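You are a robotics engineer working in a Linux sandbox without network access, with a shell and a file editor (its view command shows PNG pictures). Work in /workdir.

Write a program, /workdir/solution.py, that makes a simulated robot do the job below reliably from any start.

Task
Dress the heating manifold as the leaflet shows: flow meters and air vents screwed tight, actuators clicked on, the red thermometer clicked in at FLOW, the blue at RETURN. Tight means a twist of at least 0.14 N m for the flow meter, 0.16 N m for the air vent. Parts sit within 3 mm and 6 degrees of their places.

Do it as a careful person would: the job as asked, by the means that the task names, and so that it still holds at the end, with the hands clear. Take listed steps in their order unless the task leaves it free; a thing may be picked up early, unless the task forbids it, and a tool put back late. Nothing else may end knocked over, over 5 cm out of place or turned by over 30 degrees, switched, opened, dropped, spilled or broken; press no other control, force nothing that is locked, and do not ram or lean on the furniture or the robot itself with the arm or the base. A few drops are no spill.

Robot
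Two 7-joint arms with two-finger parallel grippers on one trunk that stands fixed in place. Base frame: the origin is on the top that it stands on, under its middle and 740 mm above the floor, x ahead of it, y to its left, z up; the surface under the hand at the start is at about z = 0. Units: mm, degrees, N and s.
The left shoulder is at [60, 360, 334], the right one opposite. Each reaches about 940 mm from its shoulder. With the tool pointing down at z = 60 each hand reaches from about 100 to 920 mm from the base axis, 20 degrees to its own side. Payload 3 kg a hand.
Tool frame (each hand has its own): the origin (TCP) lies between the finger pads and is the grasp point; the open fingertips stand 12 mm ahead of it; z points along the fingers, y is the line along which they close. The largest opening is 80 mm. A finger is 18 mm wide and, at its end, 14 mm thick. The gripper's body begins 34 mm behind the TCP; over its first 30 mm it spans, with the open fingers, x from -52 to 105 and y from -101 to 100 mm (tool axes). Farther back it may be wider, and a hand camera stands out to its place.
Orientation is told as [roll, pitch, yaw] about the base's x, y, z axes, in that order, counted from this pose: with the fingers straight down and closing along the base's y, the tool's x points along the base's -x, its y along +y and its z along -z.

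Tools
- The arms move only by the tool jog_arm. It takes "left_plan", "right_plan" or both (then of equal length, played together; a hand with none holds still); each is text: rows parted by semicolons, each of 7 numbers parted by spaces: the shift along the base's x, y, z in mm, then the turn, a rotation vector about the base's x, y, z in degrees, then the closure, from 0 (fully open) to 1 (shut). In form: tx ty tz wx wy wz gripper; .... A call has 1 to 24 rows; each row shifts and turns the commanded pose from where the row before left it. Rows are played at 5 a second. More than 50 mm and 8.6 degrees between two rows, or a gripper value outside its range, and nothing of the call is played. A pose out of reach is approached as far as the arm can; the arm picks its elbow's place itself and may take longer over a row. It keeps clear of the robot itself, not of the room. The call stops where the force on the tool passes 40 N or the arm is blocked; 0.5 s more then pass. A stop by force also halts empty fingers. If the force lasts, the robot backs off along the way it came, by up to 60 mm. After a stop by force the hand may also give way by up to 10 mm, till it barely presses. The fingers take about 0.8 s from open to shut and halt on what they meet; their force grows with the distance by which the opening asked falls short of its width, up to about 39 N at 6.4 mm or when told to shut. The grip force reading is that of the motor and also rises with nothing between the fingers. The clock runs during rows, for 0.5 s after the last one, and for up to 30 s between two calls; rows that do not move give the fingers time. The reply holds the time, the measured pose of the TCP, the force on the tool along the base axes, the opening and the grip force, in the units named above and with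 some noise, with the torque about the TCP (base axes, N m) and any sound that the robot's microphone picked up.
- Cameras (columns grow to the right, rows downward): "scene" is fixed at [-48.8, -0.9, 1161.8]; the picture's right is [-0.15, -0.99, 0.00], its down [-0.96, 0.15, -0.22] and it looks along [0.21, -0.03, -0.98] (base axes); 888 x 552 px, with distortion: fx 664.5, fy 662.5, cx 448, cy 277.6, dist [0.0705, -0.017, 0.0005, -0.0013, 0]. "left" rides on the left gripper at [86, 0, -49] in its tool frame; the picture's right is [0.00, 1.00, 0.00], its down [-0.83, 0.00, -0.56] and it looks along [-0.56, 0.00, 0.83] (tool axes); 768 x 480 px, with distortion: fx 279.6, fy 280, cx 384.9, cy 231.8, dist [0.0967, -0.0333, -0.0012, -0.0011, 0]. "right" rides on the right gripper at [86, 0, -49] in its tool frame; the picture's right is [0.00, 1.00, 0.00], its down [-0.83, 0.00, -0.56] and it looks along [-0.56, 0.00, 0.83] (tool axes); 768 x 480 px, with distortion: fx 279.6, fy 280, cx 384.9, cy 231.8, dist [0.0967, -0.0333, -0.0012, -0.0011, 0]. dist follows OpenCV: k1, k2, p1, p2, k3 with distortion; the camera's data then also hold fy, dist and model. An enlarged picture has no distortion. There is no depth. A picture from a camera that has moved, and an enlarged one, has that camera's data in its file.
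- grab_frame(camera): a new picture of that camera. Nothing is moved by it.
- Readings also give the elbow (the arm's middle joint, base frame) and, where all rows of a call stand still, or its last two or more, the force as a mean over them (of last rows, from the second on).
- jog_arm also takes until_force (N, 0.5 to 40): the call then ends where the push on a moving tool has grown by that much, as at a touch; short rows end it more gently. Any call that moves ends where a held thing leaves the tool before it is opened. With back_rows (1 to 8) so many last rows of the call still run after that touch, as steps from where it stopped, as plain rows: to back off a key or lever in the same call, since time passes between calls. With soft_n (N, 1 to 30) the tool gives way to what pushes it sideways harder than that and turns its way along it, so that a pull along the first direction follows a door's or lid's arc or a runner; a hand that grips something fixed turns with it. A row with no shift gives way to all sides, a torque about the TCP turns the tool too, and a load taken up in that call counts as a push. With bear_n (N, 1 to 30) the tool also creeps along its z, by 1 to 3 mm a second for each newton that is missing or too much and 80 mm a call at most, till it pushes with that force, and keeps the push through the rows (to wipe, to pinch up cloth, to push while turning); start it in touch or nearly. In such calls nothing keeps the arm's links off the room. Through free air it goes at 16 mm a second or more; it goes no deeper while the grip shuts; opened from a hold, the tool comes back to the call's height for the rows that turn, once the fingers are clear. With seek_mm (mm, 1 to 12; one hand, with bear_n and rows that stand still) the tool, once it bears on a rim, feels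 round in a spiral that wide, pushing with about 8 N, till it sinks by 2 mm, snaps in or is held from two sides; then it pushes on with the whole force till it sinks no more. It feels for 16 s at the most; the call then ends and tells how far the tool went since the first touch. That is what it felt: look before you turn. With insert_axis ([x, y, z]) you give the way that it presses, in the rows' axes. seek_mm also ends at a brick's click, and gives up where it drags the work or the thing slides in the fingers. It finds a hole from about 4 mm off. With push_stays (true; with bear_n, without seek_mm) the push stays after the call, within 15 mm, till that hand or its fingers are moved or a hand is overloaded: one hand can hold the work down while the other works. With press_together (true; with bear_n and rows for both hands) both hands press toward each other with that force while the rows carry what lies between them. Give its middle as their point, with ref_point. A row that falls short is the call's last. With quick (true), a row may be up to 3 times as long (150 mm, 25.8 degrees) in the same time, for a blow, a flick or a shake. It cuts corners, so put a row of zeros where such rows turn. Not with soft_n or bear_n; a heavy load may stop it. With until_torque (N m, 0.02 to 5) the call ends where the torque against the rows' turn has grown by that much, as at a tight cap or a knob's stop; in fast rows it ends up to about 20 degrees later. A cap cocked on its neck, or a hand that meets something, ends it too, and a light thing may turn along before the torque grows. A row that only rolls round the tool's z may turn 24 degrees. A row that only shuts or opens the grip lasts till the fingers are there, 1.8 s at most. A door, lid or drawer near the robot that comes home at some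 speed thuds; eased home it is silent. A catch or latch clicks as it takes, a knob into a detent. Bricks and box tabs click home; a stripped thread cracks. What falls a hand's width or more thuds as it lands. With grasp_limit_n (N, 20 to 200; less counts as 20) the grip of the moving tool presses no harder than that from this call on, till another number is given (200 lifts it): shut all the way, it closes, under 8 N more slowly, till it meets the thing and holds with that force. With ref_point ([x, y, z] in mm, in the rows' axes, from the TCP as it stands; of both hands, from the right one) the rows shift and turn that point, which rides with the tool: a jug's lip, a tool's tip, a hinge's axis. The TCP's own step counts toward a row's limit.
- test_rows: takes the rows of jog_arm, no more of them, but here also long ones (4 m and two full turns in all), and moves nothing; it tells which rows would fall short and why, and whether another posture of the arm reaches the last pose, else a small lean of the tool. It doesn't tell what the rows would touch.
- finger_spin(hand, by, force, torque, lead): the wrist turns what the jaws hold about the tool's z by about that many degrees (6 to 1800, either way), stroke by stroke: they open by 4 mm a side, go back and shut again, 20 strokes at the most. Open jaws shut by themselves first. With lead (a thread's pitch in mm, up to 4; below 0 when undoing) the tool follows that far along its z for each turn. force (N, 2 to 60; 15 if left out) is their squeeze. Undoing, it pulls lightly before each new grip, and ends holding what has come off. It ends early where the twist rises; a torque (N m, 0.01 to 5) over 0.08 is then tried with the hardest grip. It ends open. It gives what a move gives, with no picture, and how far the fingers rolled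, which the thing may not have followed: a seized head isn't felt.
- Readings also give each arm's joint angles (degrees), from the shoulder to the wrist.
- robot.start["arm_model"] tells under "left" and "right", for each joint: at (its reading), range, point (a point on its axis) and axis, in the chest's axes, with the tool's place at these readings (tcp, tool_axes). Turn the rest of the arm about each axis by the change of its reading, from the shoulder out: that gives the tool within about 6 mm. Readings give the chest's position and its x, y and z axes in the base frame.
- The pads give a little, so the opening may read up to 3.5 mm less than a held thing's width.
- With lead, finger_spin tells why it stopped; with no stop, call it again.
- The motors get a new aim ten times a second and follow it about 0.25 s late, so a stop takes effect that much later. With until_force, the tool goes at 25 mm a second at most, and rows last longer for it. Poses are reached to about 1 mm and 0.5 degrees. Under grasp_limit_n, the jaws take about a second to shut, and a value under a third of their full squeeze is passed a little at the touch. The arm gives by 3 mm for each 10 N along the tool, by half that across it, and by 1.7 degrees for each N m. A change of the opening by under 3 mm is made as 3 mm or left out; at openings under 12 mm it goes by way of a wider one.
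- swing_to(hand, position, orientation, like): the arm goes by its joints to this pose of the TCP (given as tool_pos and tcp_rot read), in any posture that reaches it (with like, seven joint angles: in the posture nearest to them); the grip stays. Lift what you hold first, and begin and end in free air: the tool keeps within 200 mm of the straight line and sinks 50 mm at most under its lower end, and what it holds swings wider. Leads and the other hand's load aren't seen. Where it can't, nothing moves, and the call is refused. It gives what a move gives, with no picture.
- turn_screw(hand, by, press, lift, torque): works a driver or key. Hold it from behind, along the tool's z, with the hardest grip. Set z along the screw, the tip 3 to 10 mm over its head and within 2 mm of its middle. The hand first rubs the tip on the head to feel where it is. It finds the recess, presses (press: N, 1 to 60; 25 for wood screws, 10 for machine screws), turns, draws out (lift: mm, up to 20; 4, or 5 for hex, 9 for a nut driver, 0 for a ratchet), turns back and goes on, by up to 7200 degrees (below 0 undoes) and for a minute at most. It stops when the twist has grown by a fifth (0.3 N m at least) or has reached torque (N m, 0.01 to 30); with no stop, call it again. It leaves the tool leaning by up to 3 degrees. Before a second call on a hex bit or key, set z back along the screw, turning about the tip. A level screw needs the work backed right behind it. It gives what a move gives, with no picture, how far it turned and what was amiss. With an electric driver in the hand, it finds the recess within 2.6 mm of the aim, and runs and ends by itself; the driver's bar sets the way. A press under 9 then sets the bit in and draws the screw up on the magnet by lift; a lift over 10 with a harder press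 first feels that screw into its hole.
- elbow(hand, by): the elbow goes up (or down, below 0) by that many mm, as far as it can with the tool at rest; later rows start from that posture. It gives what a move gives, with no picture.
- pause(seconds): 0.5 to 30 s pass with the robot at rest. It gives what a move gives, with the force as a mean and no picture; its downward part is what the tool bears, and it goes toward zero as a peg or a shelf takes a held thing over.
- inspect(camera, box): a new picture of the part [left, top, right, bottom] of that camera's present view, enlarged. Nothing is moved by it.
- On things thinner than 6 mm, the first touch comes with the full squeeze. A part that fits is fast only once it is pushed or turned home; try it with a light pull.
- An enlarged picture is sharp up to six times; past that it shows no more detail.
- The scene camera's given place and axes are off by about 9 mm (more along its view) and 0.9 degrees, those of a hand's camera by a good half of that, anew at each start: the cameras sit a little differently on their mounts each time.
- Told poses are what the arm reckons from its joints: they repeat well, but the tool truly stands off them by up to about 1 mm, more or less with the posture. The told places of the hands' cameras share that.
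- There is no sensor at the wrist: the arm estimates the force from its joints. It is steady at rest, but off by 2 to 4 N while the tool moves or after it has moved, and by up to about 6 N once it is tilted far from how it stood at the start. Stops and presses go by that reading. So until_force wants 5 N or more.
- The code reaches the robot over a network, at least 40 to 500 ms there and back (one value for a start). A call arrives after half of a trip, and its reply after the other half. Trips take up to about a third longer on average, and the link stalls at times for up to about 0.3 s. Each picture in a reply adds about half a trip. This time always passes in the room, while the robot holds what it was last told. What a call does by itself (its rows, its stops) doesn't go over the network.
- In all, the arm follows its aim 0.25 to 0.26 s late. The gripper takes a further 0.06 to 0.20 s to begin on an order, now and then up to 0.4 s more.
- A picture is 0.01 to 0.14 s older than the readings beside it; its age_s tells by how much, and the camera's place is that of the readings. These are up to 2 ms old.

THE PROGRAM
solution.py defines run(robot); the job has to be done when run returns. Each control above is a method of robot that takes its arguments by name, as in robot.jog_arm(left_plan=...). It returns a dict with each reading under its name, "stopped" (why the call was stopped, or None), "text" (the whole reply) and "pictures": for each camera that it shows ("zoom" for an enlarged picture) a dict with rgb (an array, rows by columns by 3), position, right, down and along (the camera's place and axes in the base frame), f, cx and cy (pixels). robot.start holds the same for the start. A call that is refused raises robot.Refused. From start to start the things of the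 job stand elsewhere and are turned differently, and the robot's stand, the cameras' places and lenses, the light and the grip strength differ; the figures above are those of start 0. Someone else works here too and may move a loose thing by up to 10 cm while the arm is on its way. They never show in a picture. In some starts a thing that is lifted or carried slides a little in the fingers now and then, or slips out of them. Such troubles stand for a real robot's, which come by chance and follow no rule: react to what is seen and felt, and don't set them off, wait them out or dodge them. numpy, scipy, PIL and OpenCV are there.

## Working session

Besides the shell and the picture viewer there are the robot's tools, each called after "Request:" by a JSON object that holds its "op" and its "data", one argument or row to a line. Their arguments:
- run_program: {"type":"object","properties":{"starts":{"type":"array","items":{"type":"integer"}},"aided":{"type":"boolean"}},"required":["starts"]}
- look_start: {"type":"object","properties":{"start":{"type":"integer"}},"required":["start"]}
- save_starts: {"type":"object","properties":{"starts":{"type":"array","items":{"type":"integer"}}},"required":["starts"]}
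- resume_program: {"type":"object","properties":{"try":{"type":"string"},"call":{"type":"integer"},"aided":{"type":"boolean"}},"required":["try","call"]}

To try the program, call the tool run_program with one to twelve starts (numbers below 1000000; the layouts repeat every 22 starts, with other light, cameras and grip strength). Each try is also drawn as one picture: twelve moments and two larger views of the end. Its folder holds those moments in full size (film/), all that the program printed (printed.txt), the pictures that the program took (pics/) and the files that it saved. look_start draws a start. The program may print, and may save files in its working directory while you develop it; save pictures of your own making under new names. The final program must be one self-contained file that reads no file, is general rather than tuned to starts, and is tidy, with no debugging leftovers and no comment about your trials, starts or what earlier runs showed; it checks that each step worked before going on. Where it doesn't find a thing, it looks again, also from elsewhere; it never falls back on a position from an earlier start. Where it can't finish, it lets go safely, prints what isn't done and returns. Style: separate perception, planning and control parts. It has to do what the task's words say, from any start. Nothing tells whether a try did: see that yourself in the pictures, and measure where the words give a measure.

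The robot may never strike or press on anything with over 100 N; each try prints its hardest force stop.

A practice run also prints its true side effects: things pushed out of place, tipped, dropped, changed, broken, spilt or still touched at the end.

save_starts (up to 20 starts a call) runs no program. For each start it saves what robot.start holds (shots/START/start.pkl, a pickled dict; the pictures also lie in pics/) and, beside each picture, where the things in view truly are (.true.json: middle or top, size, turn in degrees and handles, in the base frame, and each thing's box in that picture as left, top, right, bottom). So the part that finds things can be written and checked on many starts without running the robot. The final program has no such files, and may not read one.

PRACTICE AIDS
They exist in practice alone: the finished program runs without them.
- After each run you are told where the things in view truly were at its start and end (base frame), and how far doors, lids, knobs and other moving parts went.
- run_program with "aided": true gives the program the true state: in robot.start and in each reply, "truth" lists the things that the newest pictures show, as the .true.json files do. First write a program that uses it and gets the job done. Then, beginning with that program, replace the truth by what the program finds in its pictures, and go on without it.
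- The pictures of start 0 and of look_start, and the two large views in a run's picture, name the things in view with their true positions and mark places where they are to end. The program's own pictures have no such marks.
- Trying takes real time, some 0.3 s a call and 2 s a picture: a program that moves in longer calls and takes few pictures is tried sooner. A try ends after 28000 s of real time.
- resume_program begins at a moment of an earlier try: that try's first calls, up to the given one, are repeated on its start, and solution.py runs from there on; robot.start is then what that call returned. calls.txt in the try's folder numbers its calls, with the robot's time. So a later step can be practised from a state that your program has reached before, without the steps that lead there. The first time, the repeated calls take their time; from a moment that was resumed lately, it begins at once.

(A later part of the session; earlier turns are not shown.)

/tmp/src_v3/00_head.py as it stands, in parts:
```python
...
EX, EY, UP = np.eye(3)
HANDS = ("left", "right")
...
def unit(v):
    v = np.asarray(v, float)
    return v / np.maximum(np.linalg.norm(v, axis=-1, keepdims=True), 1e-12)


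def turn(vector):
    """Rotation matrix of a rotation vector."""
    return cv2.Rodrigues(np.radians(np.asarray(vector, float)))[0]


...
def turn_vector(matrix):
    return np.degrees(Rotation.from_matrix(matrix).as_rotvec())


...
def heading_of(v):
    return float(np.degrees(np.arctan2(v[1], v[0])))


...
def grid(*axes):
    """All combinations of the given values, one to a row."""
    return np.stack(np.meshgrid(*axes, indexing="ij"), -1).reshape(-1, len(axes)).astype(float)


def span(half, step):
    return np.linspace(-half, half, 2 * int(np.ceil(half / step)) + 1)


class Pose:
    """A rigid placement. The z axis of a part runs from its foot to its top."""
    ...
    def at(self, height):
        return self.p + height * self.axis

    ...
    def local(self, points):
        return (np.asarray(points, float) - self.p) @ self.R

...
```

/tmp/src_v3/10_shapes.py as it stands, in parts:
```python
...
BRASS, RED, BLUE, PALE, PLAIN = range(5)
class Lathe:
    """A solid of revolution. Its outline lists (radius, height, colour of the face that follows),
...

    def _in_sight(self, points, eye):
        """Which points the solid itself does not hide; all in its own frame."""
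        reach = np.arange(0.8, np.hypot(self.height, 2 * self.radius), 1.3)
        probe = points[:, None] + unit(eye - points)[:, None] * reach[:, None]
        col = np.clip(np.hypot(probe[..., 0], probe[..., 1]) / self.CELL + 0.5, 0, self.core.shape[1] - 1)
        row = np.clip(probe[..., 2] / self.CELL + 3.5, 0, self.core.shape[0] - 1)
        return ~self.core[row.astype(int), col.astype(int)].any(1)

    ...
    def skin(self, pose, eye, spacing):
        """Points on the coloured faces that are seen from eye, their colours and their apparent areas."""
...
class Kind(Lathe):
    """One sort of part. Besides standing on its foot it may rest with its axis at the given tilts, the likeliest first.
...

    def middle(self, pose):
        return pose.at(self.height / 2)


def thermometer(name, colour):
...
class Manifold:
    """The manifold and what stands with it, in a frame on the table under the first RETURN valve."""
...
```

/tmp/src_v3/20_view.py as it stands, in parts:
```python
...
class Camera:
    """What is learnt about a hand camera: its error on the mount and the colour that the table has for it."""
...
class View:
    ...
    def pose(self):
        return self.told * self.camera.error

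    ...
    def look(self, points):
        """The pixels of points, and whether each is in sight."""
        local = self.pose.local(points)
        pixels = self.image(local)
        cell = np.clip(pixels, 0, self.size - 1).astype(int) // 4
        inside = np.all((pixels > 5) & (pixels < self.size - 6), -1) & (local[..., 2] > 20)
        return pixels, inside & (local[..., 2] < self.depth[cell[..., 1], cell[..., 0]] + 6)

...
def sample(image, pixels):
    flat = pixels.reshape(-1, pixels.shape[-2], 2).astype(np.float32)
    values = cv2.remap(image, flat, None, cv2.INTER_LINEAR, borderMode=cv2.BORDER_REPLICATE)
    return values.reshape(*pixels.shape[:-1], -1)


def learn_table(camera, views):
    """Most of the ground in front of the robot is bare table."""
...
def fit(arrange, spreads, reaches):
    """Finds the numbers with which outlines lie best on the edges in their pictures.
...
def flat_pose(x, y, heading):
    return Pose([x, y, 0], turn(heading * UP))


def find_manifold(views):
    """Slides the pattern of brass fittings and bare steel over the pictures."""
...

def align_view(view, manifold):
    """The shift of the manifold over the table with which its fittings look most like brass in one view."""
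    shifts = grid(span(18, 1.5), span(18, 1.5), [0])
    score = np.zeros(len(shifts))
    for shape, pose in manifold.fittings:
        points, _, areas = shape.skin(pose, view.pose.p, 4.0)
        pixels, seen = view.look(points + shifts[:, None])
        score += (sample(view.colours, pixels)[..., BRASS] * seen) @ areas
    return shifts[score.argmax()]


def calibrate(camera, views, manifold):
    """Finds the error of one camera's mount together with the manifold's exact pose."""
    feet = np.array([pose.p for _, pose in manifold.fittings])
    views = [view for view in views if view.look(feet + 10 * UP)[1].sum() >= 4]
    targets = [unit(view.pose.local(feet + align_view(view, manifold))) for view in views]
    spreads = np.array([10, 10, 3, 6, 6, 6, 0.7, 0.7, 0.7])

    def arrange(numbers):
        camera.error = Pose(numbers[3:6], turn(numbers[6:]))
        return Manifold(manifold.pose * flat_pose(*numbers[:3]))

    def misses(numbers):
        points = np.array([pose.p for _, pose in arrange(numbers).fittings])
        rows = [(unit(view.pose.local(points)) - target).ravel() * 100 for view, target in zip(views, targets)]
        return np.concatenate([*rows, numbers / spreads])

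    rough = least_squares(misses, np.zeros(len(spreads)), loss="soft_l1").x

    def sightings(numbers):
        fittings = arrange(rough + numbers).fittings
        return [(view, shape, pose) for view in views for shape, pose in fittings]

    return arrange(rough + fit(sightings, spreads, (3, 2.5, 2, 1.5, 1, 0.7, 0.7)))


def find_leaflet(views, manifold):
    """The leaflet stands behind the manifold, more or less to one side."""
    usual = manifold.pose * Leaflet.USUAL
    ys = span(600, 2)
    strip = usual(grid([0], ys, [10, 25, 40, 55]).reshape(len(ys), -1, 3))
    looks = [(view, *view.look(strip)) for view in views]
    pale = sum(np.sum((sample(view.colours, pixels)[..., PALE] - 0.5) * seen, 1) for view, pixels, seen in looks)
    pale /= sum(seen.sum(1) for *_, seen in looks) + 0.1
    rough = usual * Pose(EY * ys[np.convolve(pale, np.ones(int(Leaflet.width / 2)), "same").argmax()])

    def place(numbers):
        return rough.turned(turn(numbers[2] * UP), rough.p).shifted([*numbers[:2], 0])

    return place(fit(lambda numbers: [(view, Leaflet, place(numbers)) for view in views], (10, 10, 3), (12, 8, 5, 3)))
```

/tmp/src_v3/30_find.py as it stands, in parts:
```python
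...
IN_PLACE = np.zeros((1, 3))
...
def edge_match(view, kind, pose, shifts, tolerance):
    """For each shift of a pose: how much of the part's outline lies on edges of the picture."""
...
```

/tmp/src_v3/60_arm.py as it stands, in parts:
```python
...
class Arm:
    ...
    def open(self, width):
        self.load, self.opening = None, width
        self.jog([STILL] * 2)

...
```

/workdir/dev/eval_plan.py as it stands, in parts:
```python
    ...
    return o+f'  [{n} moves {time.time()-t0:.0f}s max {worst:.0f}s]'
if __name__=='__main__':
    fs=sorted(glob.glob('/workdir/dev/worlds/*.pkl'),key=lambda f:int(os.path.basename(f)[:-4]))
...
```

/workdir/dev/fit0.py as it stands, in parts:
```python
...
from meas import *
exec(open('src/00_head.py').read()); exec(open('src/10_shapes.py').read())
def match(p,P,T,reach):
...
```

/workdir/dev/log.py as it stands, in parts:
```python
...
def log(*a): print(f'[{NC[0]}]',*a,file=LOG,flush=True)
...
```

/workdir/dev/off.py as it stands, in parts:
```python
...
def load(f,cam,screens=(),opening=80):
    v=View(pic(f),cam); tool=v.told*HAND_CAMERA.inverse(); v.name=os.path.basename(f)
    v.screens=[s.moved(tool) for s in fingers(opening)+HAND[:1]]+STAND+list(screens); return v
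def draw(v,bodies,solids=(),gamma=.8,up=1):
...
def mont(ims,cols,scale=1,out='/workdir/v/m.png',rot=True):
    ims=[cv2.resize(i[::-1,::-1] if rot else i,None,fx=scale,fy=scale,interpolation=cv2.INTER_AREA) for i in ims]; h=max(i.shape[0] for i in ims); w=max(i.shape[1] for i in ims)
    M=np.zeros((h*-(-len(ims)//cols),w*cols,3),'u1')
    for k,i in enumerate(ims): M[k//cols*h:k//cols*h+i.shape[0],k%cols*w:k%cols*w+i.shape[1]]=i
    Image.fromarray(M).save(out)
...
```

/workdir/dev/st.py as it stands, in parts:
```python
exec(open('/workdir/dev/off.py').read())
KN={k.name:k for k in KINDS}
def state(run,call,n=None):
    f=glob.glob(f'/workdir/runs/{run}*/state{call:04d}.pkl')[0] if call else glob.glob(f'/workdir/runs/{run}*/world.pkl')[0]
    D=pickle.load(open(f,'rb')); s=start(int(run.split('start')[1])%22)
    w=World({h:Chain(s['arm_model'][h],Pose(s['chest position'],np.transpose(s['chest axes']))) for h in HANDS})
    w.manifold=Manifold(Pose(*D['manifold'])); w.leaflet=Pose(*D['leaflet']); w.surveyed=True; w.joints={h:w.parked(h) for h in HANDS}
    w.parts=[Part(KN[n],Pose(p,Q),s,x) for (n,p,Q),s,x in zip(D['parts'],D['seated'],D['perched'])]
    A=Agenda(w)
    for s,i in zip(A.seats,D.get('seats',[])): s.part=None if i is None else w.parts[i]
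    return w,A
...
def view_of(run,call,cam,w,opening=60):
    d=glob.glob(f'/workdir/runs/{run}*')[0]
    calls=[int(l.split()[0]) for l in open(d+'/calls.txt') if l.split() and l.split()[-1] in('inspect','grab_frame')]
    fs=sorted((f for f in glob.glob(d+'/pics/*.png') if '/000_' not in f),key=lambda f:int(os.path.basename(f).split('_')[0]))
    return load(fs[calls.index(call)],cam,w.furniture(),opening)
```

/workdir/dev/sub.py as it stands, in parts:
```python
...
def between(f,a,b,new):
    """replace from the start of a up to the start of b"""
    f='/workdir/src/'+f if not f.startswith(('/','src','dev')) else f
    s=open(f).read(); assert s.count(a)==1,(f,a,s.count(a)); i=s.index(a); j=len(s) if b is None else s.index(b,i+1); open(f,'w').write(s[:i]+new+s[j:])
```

```bash
cd /workdir && awk '{n=substr($1,2)+0} n<=50' runs/039_start50/log.txt | cut -c1-220; echo; awk '{n=substr($1,2)+0} n<=60' runs/039_start44/log.txt | cut -c1-220; ls runs/039_start44/pics | grep png | head -30; cat dev/off.py
```

```text
[1]   swing_to r  t=4 [ 385.7 -332.   915.6] F [-0.2 -0.4  3.4] w 80.1 q7 -90.2 T 0.11 
[2]   swing_to l  t=5 [486.4 259.1 242.6] F [-0.5 -1.7  0.9] w 80.1 q7 9.9 T -0.19 
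[3]   jog_arm l  t=6 [486.6 259.  242.7] F [-0.1 -1.8  0.8] w 80.1 q7 9.9 T -0.2 
[5]   swing_to l  t=8 [285.4 258.7 243.6] F [-0.4 -2.9  2.2] w 80.1 q7 12.9 T -0.23 
[6]   jog_arm l  t=9 [285.7 258.7 243.6] F [-0.6 -2.7  2.2] w 80.1 q7 12.9 T -0.22 
[8]   swing_to l  t=11 [265.8  48.9 243. ] F [-0.9 -2.9  2.6] w 80.1 q7 33.8 T -0.47 
[9]   jog_arm l  t=12 [266.   49.1 243. ] F [-1.4 -2.6  1.6] w 80.1 q7 33.7 T -0.51 
[11]   swing_to l  t=15 [486.   39.2 242.8] F [-3.3 -4.5  1.9] w 80.1 q7 25.6 T -0.39 
[12]   jog_arm l  t=16 [485.4  39.1 242.7] F [-2.9 -4.6  1.8] w 80.1 q7 25.6 T -0.41 
[14]   swing_to l  t=18 [ 304.  -140.9  231.4] F [-0.7 -1.4  2. ] w 80.1 q7 55.2 T -0.18 
[15]   jog_arm l  t=19 [ 304.  -140.9  231.4] F [-1.  -1.4  1.9] w 80.1 q7 55.1 T -0.18 
[18]   swing_to l  t=23 [ 329.6 -115.1  231.4] F [-1.5 -0.6  1.8] w 80.1 q7 -24.7 T -0.19 
[19]   jog_arm l  t=24 [ 329.6 -115.1  231.4] F [-1.2 -0.3  1.5] w 80.1 q7 -24.6 T -0.2 
[22]   swing_to l  t=27 [ 355.5 -136.3  231.6] F [-1.4  0.4  2.2] w 80.1 q7 -98.3 T -0.28 
[23]   jog_arm l  t=28 [ 355.4 -136.3  231.5] F [-1.4  0.5  2.2] w 80.1 q7 -98.2 T -0.28 
[26]   swing_to l  t=33 [387.1 388.4 914.4] F [4.8 3.1 0.1] w 80.1 q7 -89.1 T -0.27 
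[27]   swing_to r  t=36 [ 486.5 -550.9  243. ] F [0.8 0.3 0.4] w 80.1 q7 -18.6 T -0.22 
[28]   jog_arm r  t=37 [ 486.8 -550.7  243.3] F [0.8 0.4 0.4] w 80.1 q7 -18.6 T -0.22 
[30]   swing_to r  t=39 [ 295.9 -550.9  243.1] F [ 1.  -0.3  1.9] w 80.1 q7 -22.2 T -0.07 
[31]   jog_arm r  t=40 [ 296.  -550.9  243. ] F [ 1.  -0.1  1.8] w 80.1 q7 -22.2 T -0.05 
[33]   swing_to r  t=42 [ 266.  -300.6  242.7] F [ 1.4 -1.2  2.1] w 80.1 q7 8.7 T -0.06 
[34]   jog_arm r  t=43 [ 266.2 -300.8  242.7] F [ 1.3 -1.1  2.1] w 80.1 q7 8.6 T -0.06 
[36]   swing_to r  t=45 [ 477.7 -311.2  244.8] F [0.7 0.6 0.7] w 80.1 q7 4.7 T -0.04 
[37]   jog_arm r  t=46 [ 477.5 -311.2  245. ] F [0.5 0.6 0.6] w 80.1 q7 4.7 T -0.03 
[39]   swing_to r  t=49 [ 304.1 -141.   231.1] F [0.  0.1 1.9] w 80.1 q7 33.4 T -0.12 
[40]   jog_arm r  t=50 [ 304.2 -140.9  231.1] F [0.  0.3 1.9] w 80.1 q7 33.3 T -0.11 
[43]   swing_to r  t=53 [ 329.9 -166.7  231.3] F [ 1.3 -0.8  1.4] w 80.1 q7 -44.7 T -0.22 
[44]   jog_arm r  t=54 [ 329.8 -166.8  231.1] F [ 1.1 -1.1  1.6] w 80.1 q7 -44.7 T -0.22 
[47]   swing_to r  t=58 [ 354.9 -145.3  231.1] F [-0.3 -0.1  2.1] w 80.1 q7 -121.7 T -0.08 
[48]   jog_arm r  t=59 [ 354.9 -145.5  231.1] F [0. 0. 2.] w 80.1 q7 -121.6 T -0.07 
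[50] RECOUNT gone [] new 18 missing ['flow meter', 'actuator'] cpu 65
[50] MOVE air vent ^ right h35 t0 s0 r0 [ 481.3 -269.8   27. ] tilt 0 -> [180.  50.  27.] cost 0.0 -0.0 cpu 69
  File "solution.py", line 2394, in run
    if c is None: job.work()
                  ~~~~~~~~^^
  File "solution.py", line 2293, in work
    self._fill(self.agenda.todo[0])
    ~~~~~~~~~~^^^^^^^^^^^^^^^^^^^^^
  File "solution.py", line 2286, in _fill
    raise Trouble(f"there is no {seat.kind.name} that the arms can get at")
<run_path>.Trouble: there is no red thermometer that the arms can get at


[1]   swing_to r  t=4 [ 385.5 -331.3  915.8] F [ 3.3 -1.2  0. ] w 80.0 q7 -89.9 T 0.33 
[2]   swing_to l  t=5 [496.1 294.7 242.9] F [-1.2 -1.2  0.4] w 80.0 q7 6.2 T 0.07 
[3]   jog_arm l  t=6 [495.7 295.1 243.2] F [-1.3 -1.5  0.3] w 80.0 q7 6.2 T 0.07 
[5]   swing_to l  t=8 [294.4 294.9 242.9] F [-1.1 -0.9  0.4] w 80.0 q7 8.1 T -0.08 
[6]   jog_arm l  t=9 [294.5 294.8 242.8] F [-1.2 -0.8  0.3] w 80.0 q7 8.0 T -0.07 
[8]   swing_to l  t=11 [275.   84.6 243.2] F [-0.6 -1.  -0.5] w 80.0 q7 30.8 T -0.1 
[9]   jog_arm l  t=12 [275.1  84.6 242.9] F [-0.8 -1.2 -0.6] w 80.0 q7 30.6 T -0.12 
[11]   swing_to l  t=15 [495.4  75.4 242.4] F [-1.2 -0.5  0.1] w 80.0 q7 22.5 T -0.08 
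[12]   jog_arm l  t=16 [495.1  75.3 242.8] F [-1.1 -0.4  0.5] w 80.0 q7 22.7 T -0.08 
[14]   swing_to l  t=18 [ 313.5 -105.4  231.4] F [-0.5 -0.4  0.6] w 80.0 q7 52.4 T 0.03 
[15]   jog_arm l  t=19 [ 313.7 -105.2  231.2] F [-0.4 -0.5  0.6] w 80.0 q7 52.3 T 0.03 
[18]   swing_to l  t=22 [339.1 -79.4 231.8] F [-1.4 -1.9  0. ] w 80.0 q7 -26.8 T -0.11 
[19]   jog_arm l  t=23 [339.1 -79.4 231.8] F [-1.3 -1.7  0. ] w 80.0 q7 -26.6 T -0.11 
[22]   swing_to l  t=27 [ 364.  -100.8  231.3] F [ 0.2 -2.3  0. ] w 80.0 q7 -100.7 T -0.05 
[23]   jog_arm l  t=28 [ 364.1 -100.7  231.4] F [ 0.  -2.  -0.1] w 80.0 q7 -100.6 T -0.06 
[26]   swing_to l  t=32 [386.2 388.2 915.2] F [-0.9 -1.1  0.3] w 80.0 q7 -89.2 T 0.01 
[27]   swing_to r  t=35 [ 495.8 -515.1  242.9] F [ 0.5 -0.2 -0.3] w 80.0 q7 -15.1 T -0.01 
[28]   jog_arm r  t=36 [ 495.8 -515.   242.8] F [ 0.6 -0.4 -0.5] w 80.0 q7 -15.1 T 0.0 
[30]   swing_to r  t=39 [ 305.8 -515.2  243.6] F [ 0.2 -0.8 -1.3] w 80.0 q7 -18.3 T -0.27 
[31]   jog_arm r  t=40 [ 304.8 -515.5  243.3] F [ 0.3 -0.7 -1.6] w 80.0 q7 -18.4 T -0.27 
[33]   swing_to r  t=43 [ 275.  -265.1  243.6] F [ 1.1 -0.9 -1.3] w 80.0 q7 12.8 T -0.2 
[34]   jog_arm r  t=44 [ 275.2 -265.3  243.6] F [ 1.  -1.  -1.4] w 80.0 q7 12.6 T -0.21 
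[36]   swing_to r  t=46 [ 487.3 -275.   245.1] F [-0.5  1.6 -0.6] w 80.0 q7 8.0 T 0.05 
[37]   jog_arm r  t=47 [ 486.8 -274.8  245.3] F [-0.4  1.6 -0.5] w 80.0 q7 8.0 T 0.05 
[39]   swing_to r  t=49 [ 313.5 -104.9  231.5] F [ 0.9 -1.9 -0.6] w 80.0 q7 36.5 T -0.11 
[40]   jog_arm r  t=50 [ 313.3 -104.8  231.3] F [ 0.7 -1.9 -0.8] w 80.0 q7 36.4 T -0.12 
[43]   swing_to r  t=54 [ 339.  -130.6  231.2] F [-0.5  1.1  0.2] w 80.0 q7 -41.5 T -0.12 
[44]   jog_arm r  t=55 [ 338.6 -130.9  231.2] F [-0.3  0.6 -0.6] w 80.0 q7 -41.4 T -0.13 
[47]   swing_to r  t=58 [ 364.1 -109.5  231.6] F [-0.2 -0.4 -0.2] w 80.0 q7 -118.3 T -0.08 
[48]   jog_arm r  t=59 [ 364.  -109.5  231.6] F [-0.2 -0.5 -0.3] w 80.0 q7 -118.2 T -0.07 
[50] RECOUNT gone [] new 20 missing [] cpu 62
[50] MOVE flow meter ^ right h42 t72 s0 r0 [328.5 299.8  11. ] tilt 97 -> [330. 300.  28.] cost 0.5 0.5 cpu 64
[51]   jog_arm r  t=92 [ 364.  -109.5  231.5] F [-0.4 -0.2 -0.4] w 29.8 q7 -118.1 T -0.08 
[52]   swing_to r  t=96 [358.  222.9 138.5] F [-0.1 -0.2 -0.3] w 29.8 q7 49.3 T 0.05 
[53]   swing_to r  t=98 [311.7 295.7  81.2] F [-0.6 -2.3 -0.2] w 29.8 q7 93.4 T 0.3 
[54]   jog_arm r  t=99 [311.8 295.8  81.2] F [-0.5 -1.7 -0.1] w 29.8 q7 93.3 T 0.18 
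[55]   locate_resting flow meter d=[-1.   0.6 -0. ] ang=3.1 s=0.87
[56]   jog_arm r  t=101 [310.6 296.9  73. ] F [ 1.  -0.9  0.6] w 29.8 q7 96.1 T 0.09 
[57] * jog_arm r {'until_force': 14} t=104 [310.5 296.9  15.9] F [-0.1 -0.3  0. ] w 29.8 q7 99.3 T 0.34 
[58] * jog_arm r {'grasp_limit_n': 200} t=106 [310.5 297.   15.8] F [-0.3  1.   0. ] w 14.7 q7 99.6 T 0.29 
[59]   jog_arm r  t=107 [310.7 297.3  81.8] F [ 1.3 -0.8 -0.1] w 14.7 q7 95.6 T 0.05 
[60]   swing_to r  t=109 [310.4 297.2 200.2] F [ 0.2 -1.   0.6] w 14.7 q7 87.8 T 0.01 
  File "solution.py", line 2252, in _carry_out
    handling.run()
    ~~~~~~~~~~~~^^
  File "solution.py", line 1964, in run
    self._approach(move.put)
    ~~~~~~~~~~~~~~^^^^^^^^^^
  File "solution.py", line 2000, in _approach
    self.crew.travel(self.arm, stop.joints)
    ~~~~~~~~~~~~~~~~^^^^^^^^^^^^^^^^^^^^^^^
  File "solution.py", line 1830, in travel
    raise OutOfReach(f"the {arm.side} arm finds no free way")
<run_path>.OutOfReach: the left arm finds no free way

During handling of the above exception, another exception occurred:

Traceback (most recent call last):
  File "solution.py", line 2394, in run
    if c is None: job.work()
                  ~~~~~~~~^^
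  File "solution.py", line 2293, in work
    self._fill(self.agenda.todo[0])
    ~~~~~~~~~~^^^^^^^^^^^^^^^^^^^^^
  File "solution.py", line 2279, in _fill
    self._carry_out(move)
    ~~~~~~~~~~~~~~~^^^^^^
  File "solution.py", line 2379, in carry
    _carry(self,mv)
    ~~~~~~^^^^^^^^^
  File "solution.py", line 2260, in _carry_out
    self._recover(handling)
    ~~~~~~~~~~~~~^^^^^^^^^^
  File "solution.py", line 2273, in _recover
    return handling.recover()
           ~~~~~~~~~~~~~~~~^^
  File "solution.py", line 1978, in recover
    self._approach(self.move.pick)
    ~~~~~~~~~~~~~~^^^^^^^^^^^^^^^^
  File "solution.py", line 2000, in _approach
    self.crew.travel(self.arm, stop.joints)
    ~~~~~~~~~~~~~~~~^^^^^^^^^^^^^^^^^^^^^^^
  File "solution.py", line 1830, in travel
    raise OutOfReach(f"the {arm.side} arm finds no free way")
<run_path>.OutOfReach: the left arm finds no free way

000_left.png
000_right.png
000_scene.png
005_left.png
008_left.png
012_left.png
015_left.png
019_left.png
020_zoom.png
024_left.png
025_zoom.png
028_left.png
029_zoom.png
035_right.png
039_right.png
042_right.png
046_right.png
049_right.png
050_zoom.png
054_right.png
055_zoom.png
059_right.png
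060_zoom.png
067_zoom.png
080_zoom.png
087_zoom.png
095_zoom.png
105_zoom.png
107_zoom.png
145_zoom.png
"""offline helpers"""
import glob,json,os,pickle,time,sys
from PIL import Image
exec(''.join(open(f).read() for f in sorted(glob.glob('/workdir/src/[0-8]*.py'))))
np.set_printoptions(precision=2,suppress=True,linewidth=170)
def pic(f):
    j=json.load(open(f[:-4]+'.json')); j['rgb']=np.array(Image.open(f).convert('RGB')); return j
def load(f,cam,screens=(),opening=80):
    v=View(pic(f),cam); tool=v.told*HAND_CAMERA.inverse(); v.name=os.path.basename(f)
    v.screens=[s.moved(tool) for s in fingers(opening)+HAND[:1]]+STAND+list(screens); return v
def draw(v,bodies,solids=(),gamma=.8,up=1):
    im=(255*(v.rgb/255.)**gamma).astype('u1'); im=cv2.resize(im,None,fx=up,fy=up,interpolation=cv2.INTER_CUBIC)
    def dots(P,col):
        px,seen=v.look(P)
        for u in (px[seen]+.5)*up-.5: cv2.circle(im,(int(u[0]*16),int(u[1]*16)),10,col,-1,cv2.LINE_AA,4)
    for shape,pose in bodies: dots(shape.edges(pose,v.pose.p,max(1,3/up/v.scale(pose.p)))[0],(0,255,0))
    for s in solids:
        P=s.surface(4); L=np.abs(s.pose.local(P))/s.half
        dots(P[(((L>.999).sum(1)>=2) if not s.cylinder else (L[:,2]>.999)&(np.hypot(L[:,0],L[:,1])>.99))&(P[:,2]>-1)],(255,0,255))
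    return im
def mont(ims,cols,scale=1,out='/workdir/v/m.png',rot=True):
    ims=[cv2.resize(i[::-1,::-1] if rot else i,None,fx=scale,fy=scale,interpolation=cv2.INTER_AREA) for i in ims]; h=max(i.shape[0] for i in ims); w=max(i.shape[1] for i in ims)
    M=np.zeros((h*-(-len(ims)//cols),w*cols,3),'u1')
    for k,i in enumerate(ims): M[k//cols*h:k//cols*h+i.shape[0],k%cols*w:k%cols*w+i.shape[1]]=i
    Image.fromarray(M).save(out)
def start(n): return pickle.load(open(f'/workdir/shots/{n}/start.pkl','rb'))
class Fake:
    """kinematic stand-in for the robot"""
    class Refused(Exception): pass
    def __init__(s,n):
        s.start=start(n); s.r={k:v for k,v in s.start.items() if k not in('pictures','arm_model')}; s.n=0
        s.ch={h:Chain(s.start['arm_model'][h],Pose(s.start['chest position'],np.transpose(s.start['chest axes']))) for h in HANDS}
    def swing_to(s,hand,position,orientation,like):
        s.n+=1; s.r=dict(s.r); s.r.update({hand+'_tool_pos':position,hand+'_tcp_rot':orientation,hand+'_joint angles':like}); return s.r
    def jog_arm(s,**k): return s.r
    def grab_frame(s,camera): print('   pic',camera,np.round(s.r[camera+'_tool_pos']),np.round(s.r[camera+'_tcp_rot']),np.round(s.r[camera+'_joint angles']),s.n); return {'pictures':s.start['pictures']}
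    def inspect(s,camera,box): return {'pictures':{'zoom':s.start['pictures'][camera]}}
def survey_of(d):
    """calibrated views of a survey run"""
    cams={h:Camera() for h in HANDS}; W=[];Z=[]; last=None
    for f in sorted(glob.glob(d+'/pics/*.png')):
        k=f[:-4].split('_')[-1]
        if '/000_' in f or k=='scene': continue
        if k=='zoom': Z.append(load(f,cams[last]))
        else: last=k; W.append(load(f,cams[k]))
    Z=Z[:-1]
    for h in HANDS: learn_table(cams[h],[v for v in W if v.camera is cams[h]])
    m0=find_manifold(W); ms={h:calibrate(c,[v for v in W+Z if v.camera is c],m0) for h,c in cams.items()}
    for h in HANDS: cams[h].m=ms[h]
    a,b=ms.values(); m=Manifold(Pose((a.pose.p+b.pose.p)/2,turn(UP*(heading_of(a.pose.R[:,0]+b.pose.R[:,0])))))
    for v in W+Z: v.screens+=m.solids; v.__dict__.pop('depth',None)
    lf=find_leaflet(W,m)
    for v in W+Z: v.screens.append(Leaflet.solid(lf)); v.__dict__.pop('depth',None)
    return W,Z,m,lf,cams,pickle.load(open(d+'/truth.pkl','rb'))
def cached(d):
    f='/tmp/cache_'+os.path.basename(d)+'.pkl'
    if not os.path.exists(f):
        W,Z,m,lf,cams,T=survey_of(d); pickle.dump(([(v.name,[h for h in HANDS if cams[h] is v.camera][0]) for v in W+Z],len(W),(m.pose.p,m.pose.R),(lf.p,lf.R),{h:(c.error.p,c.error.R,c.table) for h,c in cams.items()},T),open(f,'wb'))
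    names,n,m,lf,cs,T=pickle.load(open(f,'rb')); m=Manifold(Pose(*m)); lf=Pose(*lf); cams={h:Camera() for h in HANDS}
    for h,c in cams.items(): c.error=Pose(*cs[h][:2]); c.table=cs[h][2]
    V=[load(d+'/pics/'+k,cams[h],m.solids+[Leaflet.solid(lf)]) for k,h in names]
    return V[:n],V[n:],m,lf,cams,T
SURVEYS=sorted(glob.glob('/workdir/runs/019_*')+glob.glob('/workdir/runs/020_*'))
def truth_error(kind,pose,T):
    c=[t for t in T if kind.name in t['name']]
    if not c: return None
    t=min(c,key=lambda t:np.linalg.norm(kind.middle(pose)-t['centre'])); d=kind.middle(pose)-t['centre']
    return d,angle_between(pose.axis,direction(t['yaw'],t['tilt']))
def found(d):
    return [([k for k in KINDS if k.name==n][0],Pose(p,R)) for n,p,R in pickle.load(open('/tmp/found_'+os.path.basename(d)+'.pkl','rb'))]
def crop(v,k,P,size=200,r=55,dots=True):
    c=k.middle(P); u=v.look(c[None])[0][0]; h=r*v.scale(c); up=size/2/h
    A=np.array([[up,0,size/2-up*u[0]],[0,up,size/2-up*u[1]]])
    im=cv2.warpAffine((255*(v.rgb/255.)**.8).astype('u1'),A,(size,size),flags=cv2.INTER_CUBIC)
    if dots:
        px,seen=v.look(k.edges(P,v.pose.p,r*8/size)[0])
        for w in px[seen]@A[:,:2].T+A[:,2]: cv2.circle(im,(int(w[0]*16),int(w[1]*16)),8,(0,255,0),-1,cv2.LINE_AA,4)
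    return im
```

```bash
cd /workdir && ls runs/039_start50/pics | grep png | head -26 | tr '\n' ' '; cat > dev/cal.py <<'E'
exec(open('/workdir/dev/off.py').read())
def survey_pics(d):
    fs=sorted((f for f in glob.glob(d+'/pics/*.png') if '/000_' not in f and 'scene' not in f),key=lambda f:int(os.path.basename(f).split('_')[0]))
    n=int([l for l in open(d+'/log.txt') if 'RECOUNT' in l][0].split(']')[0][1:])
    k=sum(1 for l in open(d+'/calls.txt') if l.split() and l.split()[0].isdigit() and int(l.split()[0])<=n and l.split()[-1] in('inspect','grab_frame'))
    cams={h:Camera() for h in HANDS}; W={h:[] for h in HANDS}; Z={h:[] for h in HANDS}
    for f in fs[:k]:
        t=f[:-4].split('_')[-1]
        if t=='zoom': Z[last].append(load(f,cams[last]))
        else: last=t; W[t].append(load(f,cams[t]))
    return cams,W,Z
def quality(views,m):
    out=[]
    for v in views:
        s=[(edge_match(v,sh,p,IN_PLACE,0.4)[0]) for sh,p in m.fittings if v.look(p.at(8)[None])[1][0]]
        out.append(np.mean(s) if s else np.nan)
    return np.array(out)
Lathe.middle=Kind.middle
if __name__=='__main__':
  for d in sys.argv[1:]:
    d=glob.glob(f'/workdir/runs/{d}*')[0]
    cams,W,Z=survey_pics(d)
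    D=pickle.load(open(d+'/world.pkl','rb')); m0=Manifold(Pose(*D['manifold']))
    for h in HANDS:
        for v in W[h]+Z[h]: v.screens+=m0.solids
        learn_table(cams[h],W[h])
    rough=find_manifold(W['left']+W['right']); print(d,rough.pose.p,heading_of(rough.pose.R[:,0]))
    for h in HANDS:
        feet=np.array([p.p for _,p in rough.fittings])
        print(h,[ (v.name[:3],int(v.look(feet+10*UP)[1].sum()),align_view(v,rough)[:2].tolist()) for v in W[h]+Z[h] if v.look(feet+10*UP)[1].sum()>=4])
        t=time.time(); m=calibrate(cams[h],W[h]+Z[h],rough); e=cams[h].error
        print('  ',e.p,turn_vector(e.R),m.pose.p,round(heading_of(m.pose.R[:,0]),2),'q',quality(W[h][-3:]+Z[h],m),f'{time.time()-t:.1f}s')
        cams[h].m=m
    mont([draw(v,cams[h].m.fittings) for h in HANDS for v in Z[h]],3,.8)
E
export OMP_NUM_THREADS=1 OPENBLAS_NUM_THREADS=1; python3 dev/cal.py 039_start44 039_start46 039_start50
```

```text
000_left.png 000_right.png 000_scene.png 005_left.png 008_left.png 012_left.png 015_left.png 019_left.png 020_zoom.png 024_left.png 025_zoom.png 028_left.png 029_zoom.png 035_right.png 038_right.png 042_right.png 045_right.png 049_right.png 050_zoom.png 054_right.png 055_zoom.png 058_right.png 059_zoom.png 067_zoom.png 079_zoom.png 094_right.png /workdir/runs/039_start44 [282. -17.   0.] 0.0
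left [('008', 4, [0.0, -7.5]), ('012', 10, [1.5, -9.0]), ('015', 12, [-4.5, -7.5]), ('019', 12, [1.5, -3.0]), ('024', 10, [-1.5, 0.0]), ('028', 12, [1.5, 4.5]), ('020', 12, [1.5, -3.0]), ('025', 10, [-1.5, 1.5]), ('029', 12, [1.5, 4.5])]
   [2.78 0.63 4.96] [-0.02  0.13 -0.43] [283.6  -16.65   0.  ] 0.25 q [0.66 0.71 0.62 0.51 0.6  0.51] 1.1s
right [('042', 10, [-1.5, -4.5]), ('046', 5, [6.0, -9.0]), ('049', 12, [1.5, 0.0]), ('054', 12, [4.5, 1.5]), ('059', 12, [4.5, 4.5]), ('050', 12, [1.5, 1.5]), ('055', 12, [4.5, 1.5]), ('060', 12, [4.5, 4.5])]
   [  0.06   1.51 -10.52] [-0.08  0.4   0.02] [284.65 -14.36   0.  ] 0.02 q [0.76 0.8  0.77 0.79 0.82 0.75] 0.9s
/workdir/runs/039_start46 [288. -65.   0.] 0.0
left [('008', 4, [3.0, 10.5]), ('012', 10, [1.5, 9.0]), ('015', 12, [6.0, 6.0]), ('019', 12, [1.5, 3.0]), ('023', 12, [0.0, -4.5]), ('028', 12, [-7.5, -3.0]), ('020', 12, [1.5, 1.5]), ('025', 10, [0.0, -4.5]), ('029', 12, [-7.5, -3.0])]
   [-2.98 -5.05 -7.3 ] [-0.13  0.12  0.69] [284.12 -64.63   0.  ] 0.0 q [0.79 0.81 0.71 0.81 0.81 0.78] 1.0s
right [('041', 10, [-4.5, -7.5]), ('045', 5, [-3.0, -6.0]), ('048', 12, [-3.0, -4.5]), ('053', 12, [3.0, -1.5]), ('057', 12, [1.5, 6.0]), ('049', 12, [-3.0, -4.5]), ('054', 10, [3.0, 0.0]), ('059', 12, [1.5, 6.0])]
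   [ 6.88  1.02 -4.41] [-0.17 -0.22  0.09] [285.74 -64.21   0.  ] -0.1 q [0.8  0.81 0.77 0.83 0.83 0.82] 1.0s
/workdir/runs/039_start50 [285. -65.   0.] 0.0
left [('008', 4, [0.0, 3.0]), ('012', 9, [0.0, 0.0]), ('015', 10, [3.0, 3.0]), ('019', 12, [3.0, -1.5]), ('024', 12, [0.0, -3.0]), ('028', 12, [-1.5, 0.0]), ('020', 12, [3.0, -1.5]), ('025', 10, [0.0, -3.0]), ('029', 12, [-1.5, 0.0])]
   [ 0.55  0.54 -3.86] [ 0.45  0.09 -0.32] [285.38 -65.77   0.  ] 0.05 q [0.82 0.83 0.85 0.85 0.86 0.88] 1.1s
right [('042', 10, [6.0, 9.0]), ('045', 5, [-3.0, 18.0]), ('049', 12, [-1.5, 3.0]), ('054', 12, [-6.0, -3.0]), ('058', 12, [-1.5, -7.5]), ('050', 12, [-1.5, 3.0]), ('055', 10, [-7.5, 0.0]), ('059', 12, [-1.5, -7.5])]
   [-3.39 -2.62  5.9 ] [-0.77 -0.51 -0.71] [283.89 -66.86   0.  ] 0.52 q [0.43 0.47 0.46 0.34 0.42 0.38] 1.0s
```

View /workdir/v/m.png

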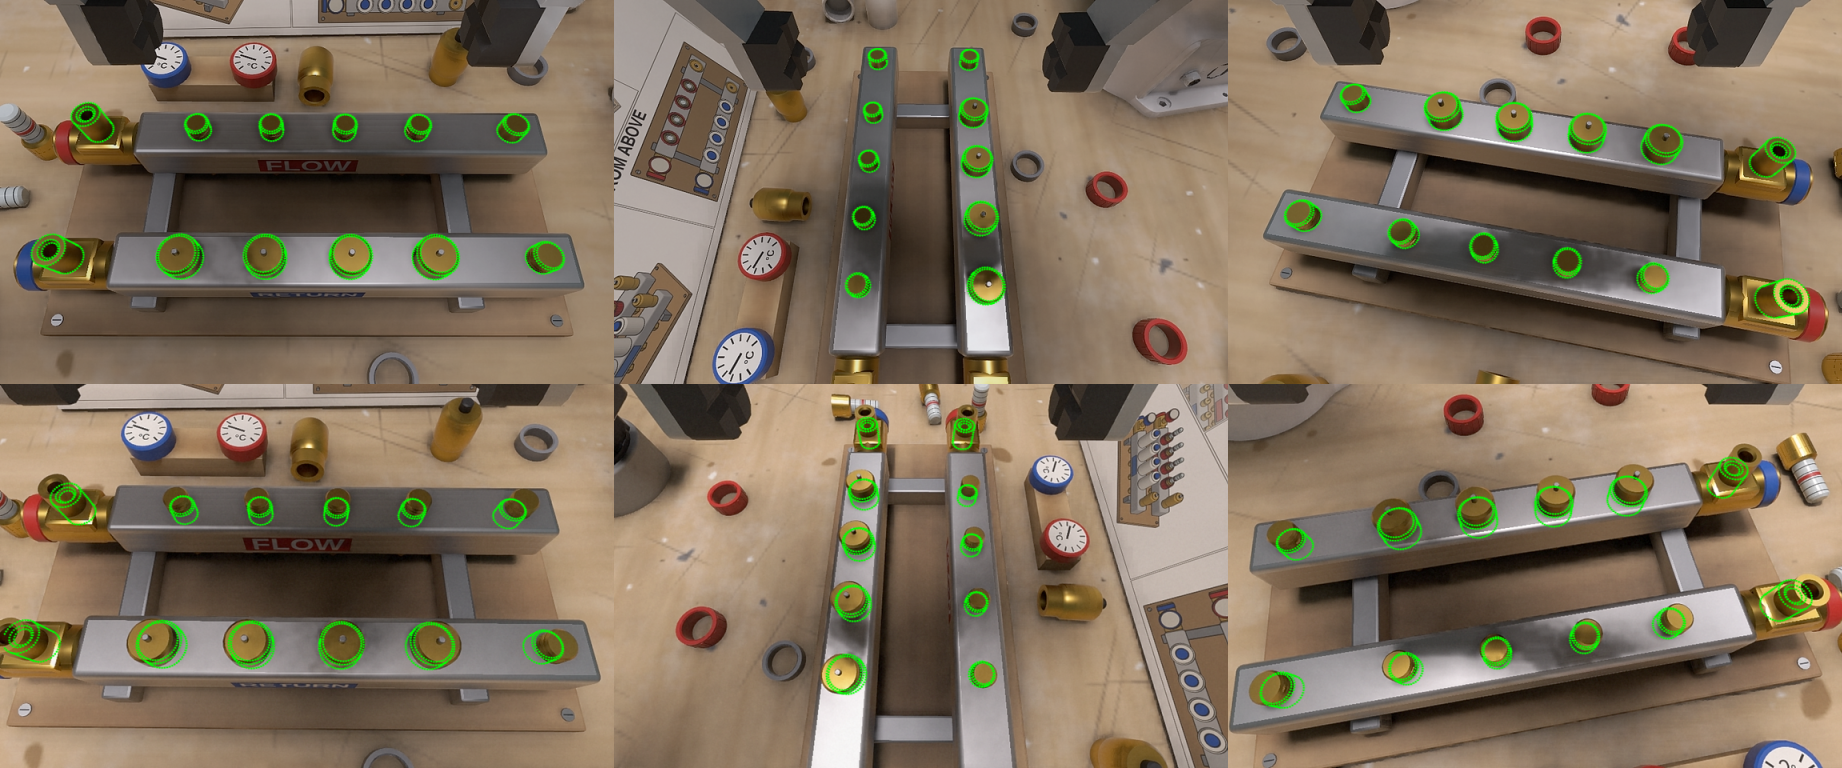

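```bash
cd /workdir && ls -d runs/*/ | while read d; do [ -f $d/world.pkl ] && [ -f $d/log.txt ] && [ -d $d/pics ] && echo -n "$(basename $d):$(ls $d/pics | wc -l) "; done; echo; ls -d runs/019_* runs/020_* | wc -l; du -sh runs; df -h /workdir | tail -1
```

```text
022_start0:34 024_start0:384 026_start22:350 026_start23:196 026_start25:272 035_start26:488 035_start27:582 035_start35:312 037_start45:288 037_start48:264 037_start49:298 037_start57:300 039_start44:280 039_start46:294 039_start47:262 039_start50:930 039_start51:296 
10
2.4G	runs
/dev/vda        252G  4.1G   78G   5% /
```

```bash
cd /workdir && python3 - <<'E'
import sys; sys.path.insert(0,'dev'); from sub import *
between('src/20_view.py','def align_view','def find_leaflet','''def align_view(view, manifold):
    """The shift of the manifold, over the table and toward the camera, with which its fittings look most like brass."""
    toward = unit(view.pose.p - manifold.pose(Manifold.MIDDLE))
    shifts = grid(span(21, 1.5), span(21, 1.5), span(24, 6)) @ np.array([EX, EY, toward])
    score = np.zeros(len(shifts))
    for shape, pose in manifold.fittings:
        points, _, areas = shape.skin(pose, view.pose.p, 4.0)
        pixels, seen = view.look(points + shifts[:, None])
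        score += (sample(view.colours, pixels)[..., BRASS] * seen + 0.5 * ~seen) @ areas
    return shifts[score.argmax()]


def outline_match(views, manifold):
    """How much of the fittings' outlines lies on edges of the pictures."""
    return float(np.mean([edge_match(view, shape, pose, IN_PLACE, 0.4)[0] for view in views
                          for shape, pose in manifold.fittings if view.look(shape.middle(pose)[None])[1][0]]))


def calibrate(camera, views, manifold):
    """Finds the error of one camera's mount together with the manifold's exact pose."""
    camera.error, feet = Pose(np.zeros(3)), np.array([pose.p for _, pose in manifold.fittings])
    views = [view for view in views if view.look(feet + 10 * UP)[1].sum() >= 8]
    targets = [unit(view.pose.local(feet + align_view(view, manifold))) for view in views]
    spreads = np.array([10, 10, 3, 8, 8, 12, 0.7, 0.7, 0.7])

    def arrange(numbers):
        camera.error = Pose(numbers[3:6], turn(numbers[6:]))
        return Manifold(manifold.pose * flat_pose(*numbers[:3]))

    def misses(numbers):
        points = np.array([pose.p for _, pose in arrange(numbers).fittings])
        rows = [(unit(view.pose.local(points)) - target).ravel() * 100 for view, target in zip(views, targets)]
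        return np.concatenate([*rows, numbers / spreads])

    def polish(rough):
        def sightings(numbers):
            fittings = arrange(rough + numbers).fittings
            return [(view, shape, pose) for view in views for shape, pose in fittings]

        return rough + fit(sightings, spreads, (3, 2.5, 2, 1.5, 1, 0.7, 0.7))

    rough = least_squares(misses, np.zeros(len(spreads)), loss="soft_l1").x
    fits = [polish(polish(rough + np.r_[0, 0, 0, 0, 0, depth, 0, 0, 0])) for depth in (0, -5, 5)]
    print(np.round(rough,1)); [print('     ',f.round(2),round(outline_match(views, arrange(f)),3)) for f in fits]
    return arrange(max(fits, key=lambda numbers: outline_match(views, arrange(numbers))))


''')
sub('src/10_shapes.py','''
    def middle(self, pose):
        return pose.at(self.height / 2)
''','')
sub('src/10_shapes.py','''    def _in_sight(self, points, eye):''','''    def middle(self, pose):
        return pose.at(self.height / 2)

    def _in_sight(self, points, eye):''')
E
sed -i '/^Lathe.middle/d' dev/cal.py
export OMP_NUM_THREADS=1 OPENBLAS_NUM_THREADS=1; python3 dev/cal.py 039_start44 039_start46 039_start50
```

```text
/workdir/runs/039_start44 [282. -17.   0.] 0.0
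left [('008', 4, [-3.1161437739150233, -0.41078142212512025]), ('012', 10, [-2.1626935995745082, -2.77669439039525]), ('015', 12, [-1.671283684866261, -0.14499426386851821]), ('019', 12, [0.8121993199878822, -1.9448528049357972]), ('024', 10, [-1.2195713139475364, 3.546637428032019]), ('028', 12, [6.7359505900815995, 4.462263419170583]), ('020', 12, [0.8121993199878822, -1.9448528049357972]), ('025', 10, [-1.2195713139475364, 2.046637428032019]), ('029', 12, [6.7359505900815995, 2.9622634191705832])]
[ 0.7 -0.5  1.2  1.7 -1.3  7.7 -0.2  0.3 -1.1]
      [ 2.2   1.01  0.18  3.3  -2.51  9.57 -0.5  -0.14 -1.04] 0.81
      [ 2.22  1.02  0.17  3.33 -2.36  9.55 -0.46 -0.15 -1.03] 0.81
      [ 2.2   1.01  0.18  3.29 -2.49  9.57 -0.49 -0.14 -1.04] 0.81
   [ 3.29 -2.49  9.57] [-0.49 -0.14 -1.04] [284.2  -15.99   0.  ] 0.18 q [0.83 0.84 0.81 0.82 0.84 0.84] 6.7s
right [('042', 10, [0.6234764939399569, -2.6003275853299277]), ('046', 5, [-10.105288620014889, -7.4977831717316255]), ('049', 12, [5.878877864264126, 0.8161524590760147]), ('054', 12, [3.949437740794592, 4.052280410630805]), ('059', 12, [-0.7307927244407064, 4.624964257279252]), ('050', 12, [4.377222499373839, 0.815843925664544]), ('055', 12, [5.4494377407945915, 4.052280410630805]), ('060', 12, [0.7692072755592936, 4.624964257279252])]
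[  1.8   1.8   0.4   1.3   1.5 -10.9  -0.1   0.2  -0.3]
      [  2.53   2.63   0.06   0.12   1.04 -10.45  -0.19   0.39  -0.04] 0.82
      [  2.52   2.62   0.06   0.12   1.03 -10.45  -0.19   0.39  -0.04] 0.82
      [  2.54   2.63   0.06   0.1    1.05 -10.44  -0.19   0.4   -0.04] 0.819
   [  0.12   1.03 -10.45] [-0.19  0.39 -0.04] [284.52 -14.38   0.  ] 0.06 q [0.76 0.8  0.77 0.79 0.82 0.75] 5.8s
/workdir/runs/039_start46 [288. -65.   0.] 0.0
left [('008', 4, [2.493408256067478, 7.111619398942539]), ('012', 10, [3.5623030420038626, 1.1545344592586346]), ('015', 12, [3.8129185894705184, 1.532331967620359]), ('019', 12, [3.6397563695082087, 1.86395399435699]), ('023', 12, [-1.852926306386056, -8.137164855337787]), ('028', 12, [-11.68307164847021, -3.075050955201964]), ('020', 12, [3.6397563695082087, 1.86395399435699]), ('025', 10, [-1.852926306386056, -8.137164855337787]), ('029', 12, [-11.68119480922654, -4.575064071649387])]
[-3.5  0.1 -0.5 -2.3 -5.5 -7.9 -0.1  0.   0.5]
      [-3.88  0.37 -0.   -3.01 -5.02 -7.3  -0.12  0.13  0.69] 0.773
      [-3.88  0.37 -0.   -3.01 -5.02 -7.3  -0.12  0.13  0.69] 0.772
      [-3.88  0.37 -0.   -3.01 -5.02 -7.3  -0.12  0.13  0.69] 0.773
   [-3.01 -5.02 -7.3 ] [-0.12  0.13  0.69] [284.12 -64.63   0.  ] -0.0 q [0.79 0.81 0.71 0.81 0.81 0.78] 7.3s
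right [('041', 10, [-2.7472329716835753, -4.330837209174764]), ('045', 5, [-3.358314073553535, -2.66118084255508]), ('048', 12, [-0.891388300481258, -5.653883294956761]), ('053', 12, [2.6250055502612977, 2.7257409065381943]), ('057', 12, [-2.7006356770692204, 6.743720668383951]), ('049', 12, [-2.3913883004812577, -5.653883294956761]), ('054', 10, [2.6250055502612977, 2.7257409065381943]), ('059', 12, [-2.7006356770692204, 6.743720668383951])]
[-2.9  0.8  0.   6.2  1.6 -5.2  0.2 -0.1 -0. ]
      [-2.2   0.83 -0.14  6.92  1.05 -4.42 -0.16 -0.23  0.13] 0.811
      [-2.21  0.83 -0.14  6.92  1.05 -4.42 -0.16 -0.23  0.13] 0.81
      [-2.21  0.83 -0.14  6.92  1.05 -4.42 -0.16 -0.23  0.13] 0.811
   [ 6.92  1.05 -4.42] [-0.16 -0.23  0.13] [285.8  -64.17   0.  ] -0.14 q [0.8  0.81 0.77 0.83 0.83 0.82] 6.4s
/workdir/runs/039_start50 [285. -65.   0.] 0.0
left [('008', 4, [1.137268015015704, -1.891247885149597]), ('012', 9, [1.9679965311926275, -4.736417993846403]), ('015', 10, [1.0556771086511896, -1.630719914866279]), ('019', 12, [3.0, -1.5]), ('024', 12, [0.0, -3.0]), ('028', 12, [-1.5, 0.0]), ('020', 12, [3.0, -1.5]), ('025', 10, [0.0, -3.0]), ('029', 12, [-1.5, 0.0])]
[ 0.3 -1.   0.5  1.9 -1.3 -1.4  0.2 -0.2 -0.5]
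      [ 0.34 -0.8   0.08  0.52  0.59 -3.87  0.46  0.1  -0.35] 0.84
      [ 0.35 -0.8   0.08  0.52  0.59 -3.87  0.46  0.1  -0.35] 0.84
      [ 0.34 -0.8   0.08  0.52  0.59 -3.87  0.46  0.1  -0.35] 0.84
   [ 0.52  0.59 -3.87] [ 0.46  0.1  -0.35] [285.34 -65.8    0.  ] 0.08 q [0.82 0.83 0.85 0.85 0.86 0.88] 7.5s
right [('042', 10, [2.8383418819483897, 7.445467911404264]), ('045', 5, [-1.2093158631436358, 8.156815267645124]), ('049', 12, [-4.377926208835298, 4.017735555129791]), ('054', 12, [-6.071426428802814, -4.742624882225125]), ('058', 12, [1.1223622920779948, -7.7463137534780895]), ('050', 12, [-4.377926208835298, 4.017735555129791]), ('055', 10, [-6.071426428802814, -3.242624882225125]), ('059', 12, [1.1223622920779948, -7.7463137534780895])]
[-0.4 -1.1 -0.3 -4.7 -3.3 16.2  0.1 -0.2  0.3]
      [-0.89 -1.02  0.04 -6.26 -1.32 17.62  0.37  0.19 -0.27] 0.86
      [-0.89 -1.02  0.04 -6.26 -1.32 17.62  0.37  0.19 -0.27] 0.86
      [-0.89 -1.02  0.04 -6.26 -1.32 17.62  0.37  0.19 -0.27] 0.86
   [-6.26 -1.32 17.62] [ 0.37  0.19 -0.27] [284.11 -66.02   0.  ] 0.04 q [0.84 0.87 0.87 0.84 0.88 0.88] 6.5s
```

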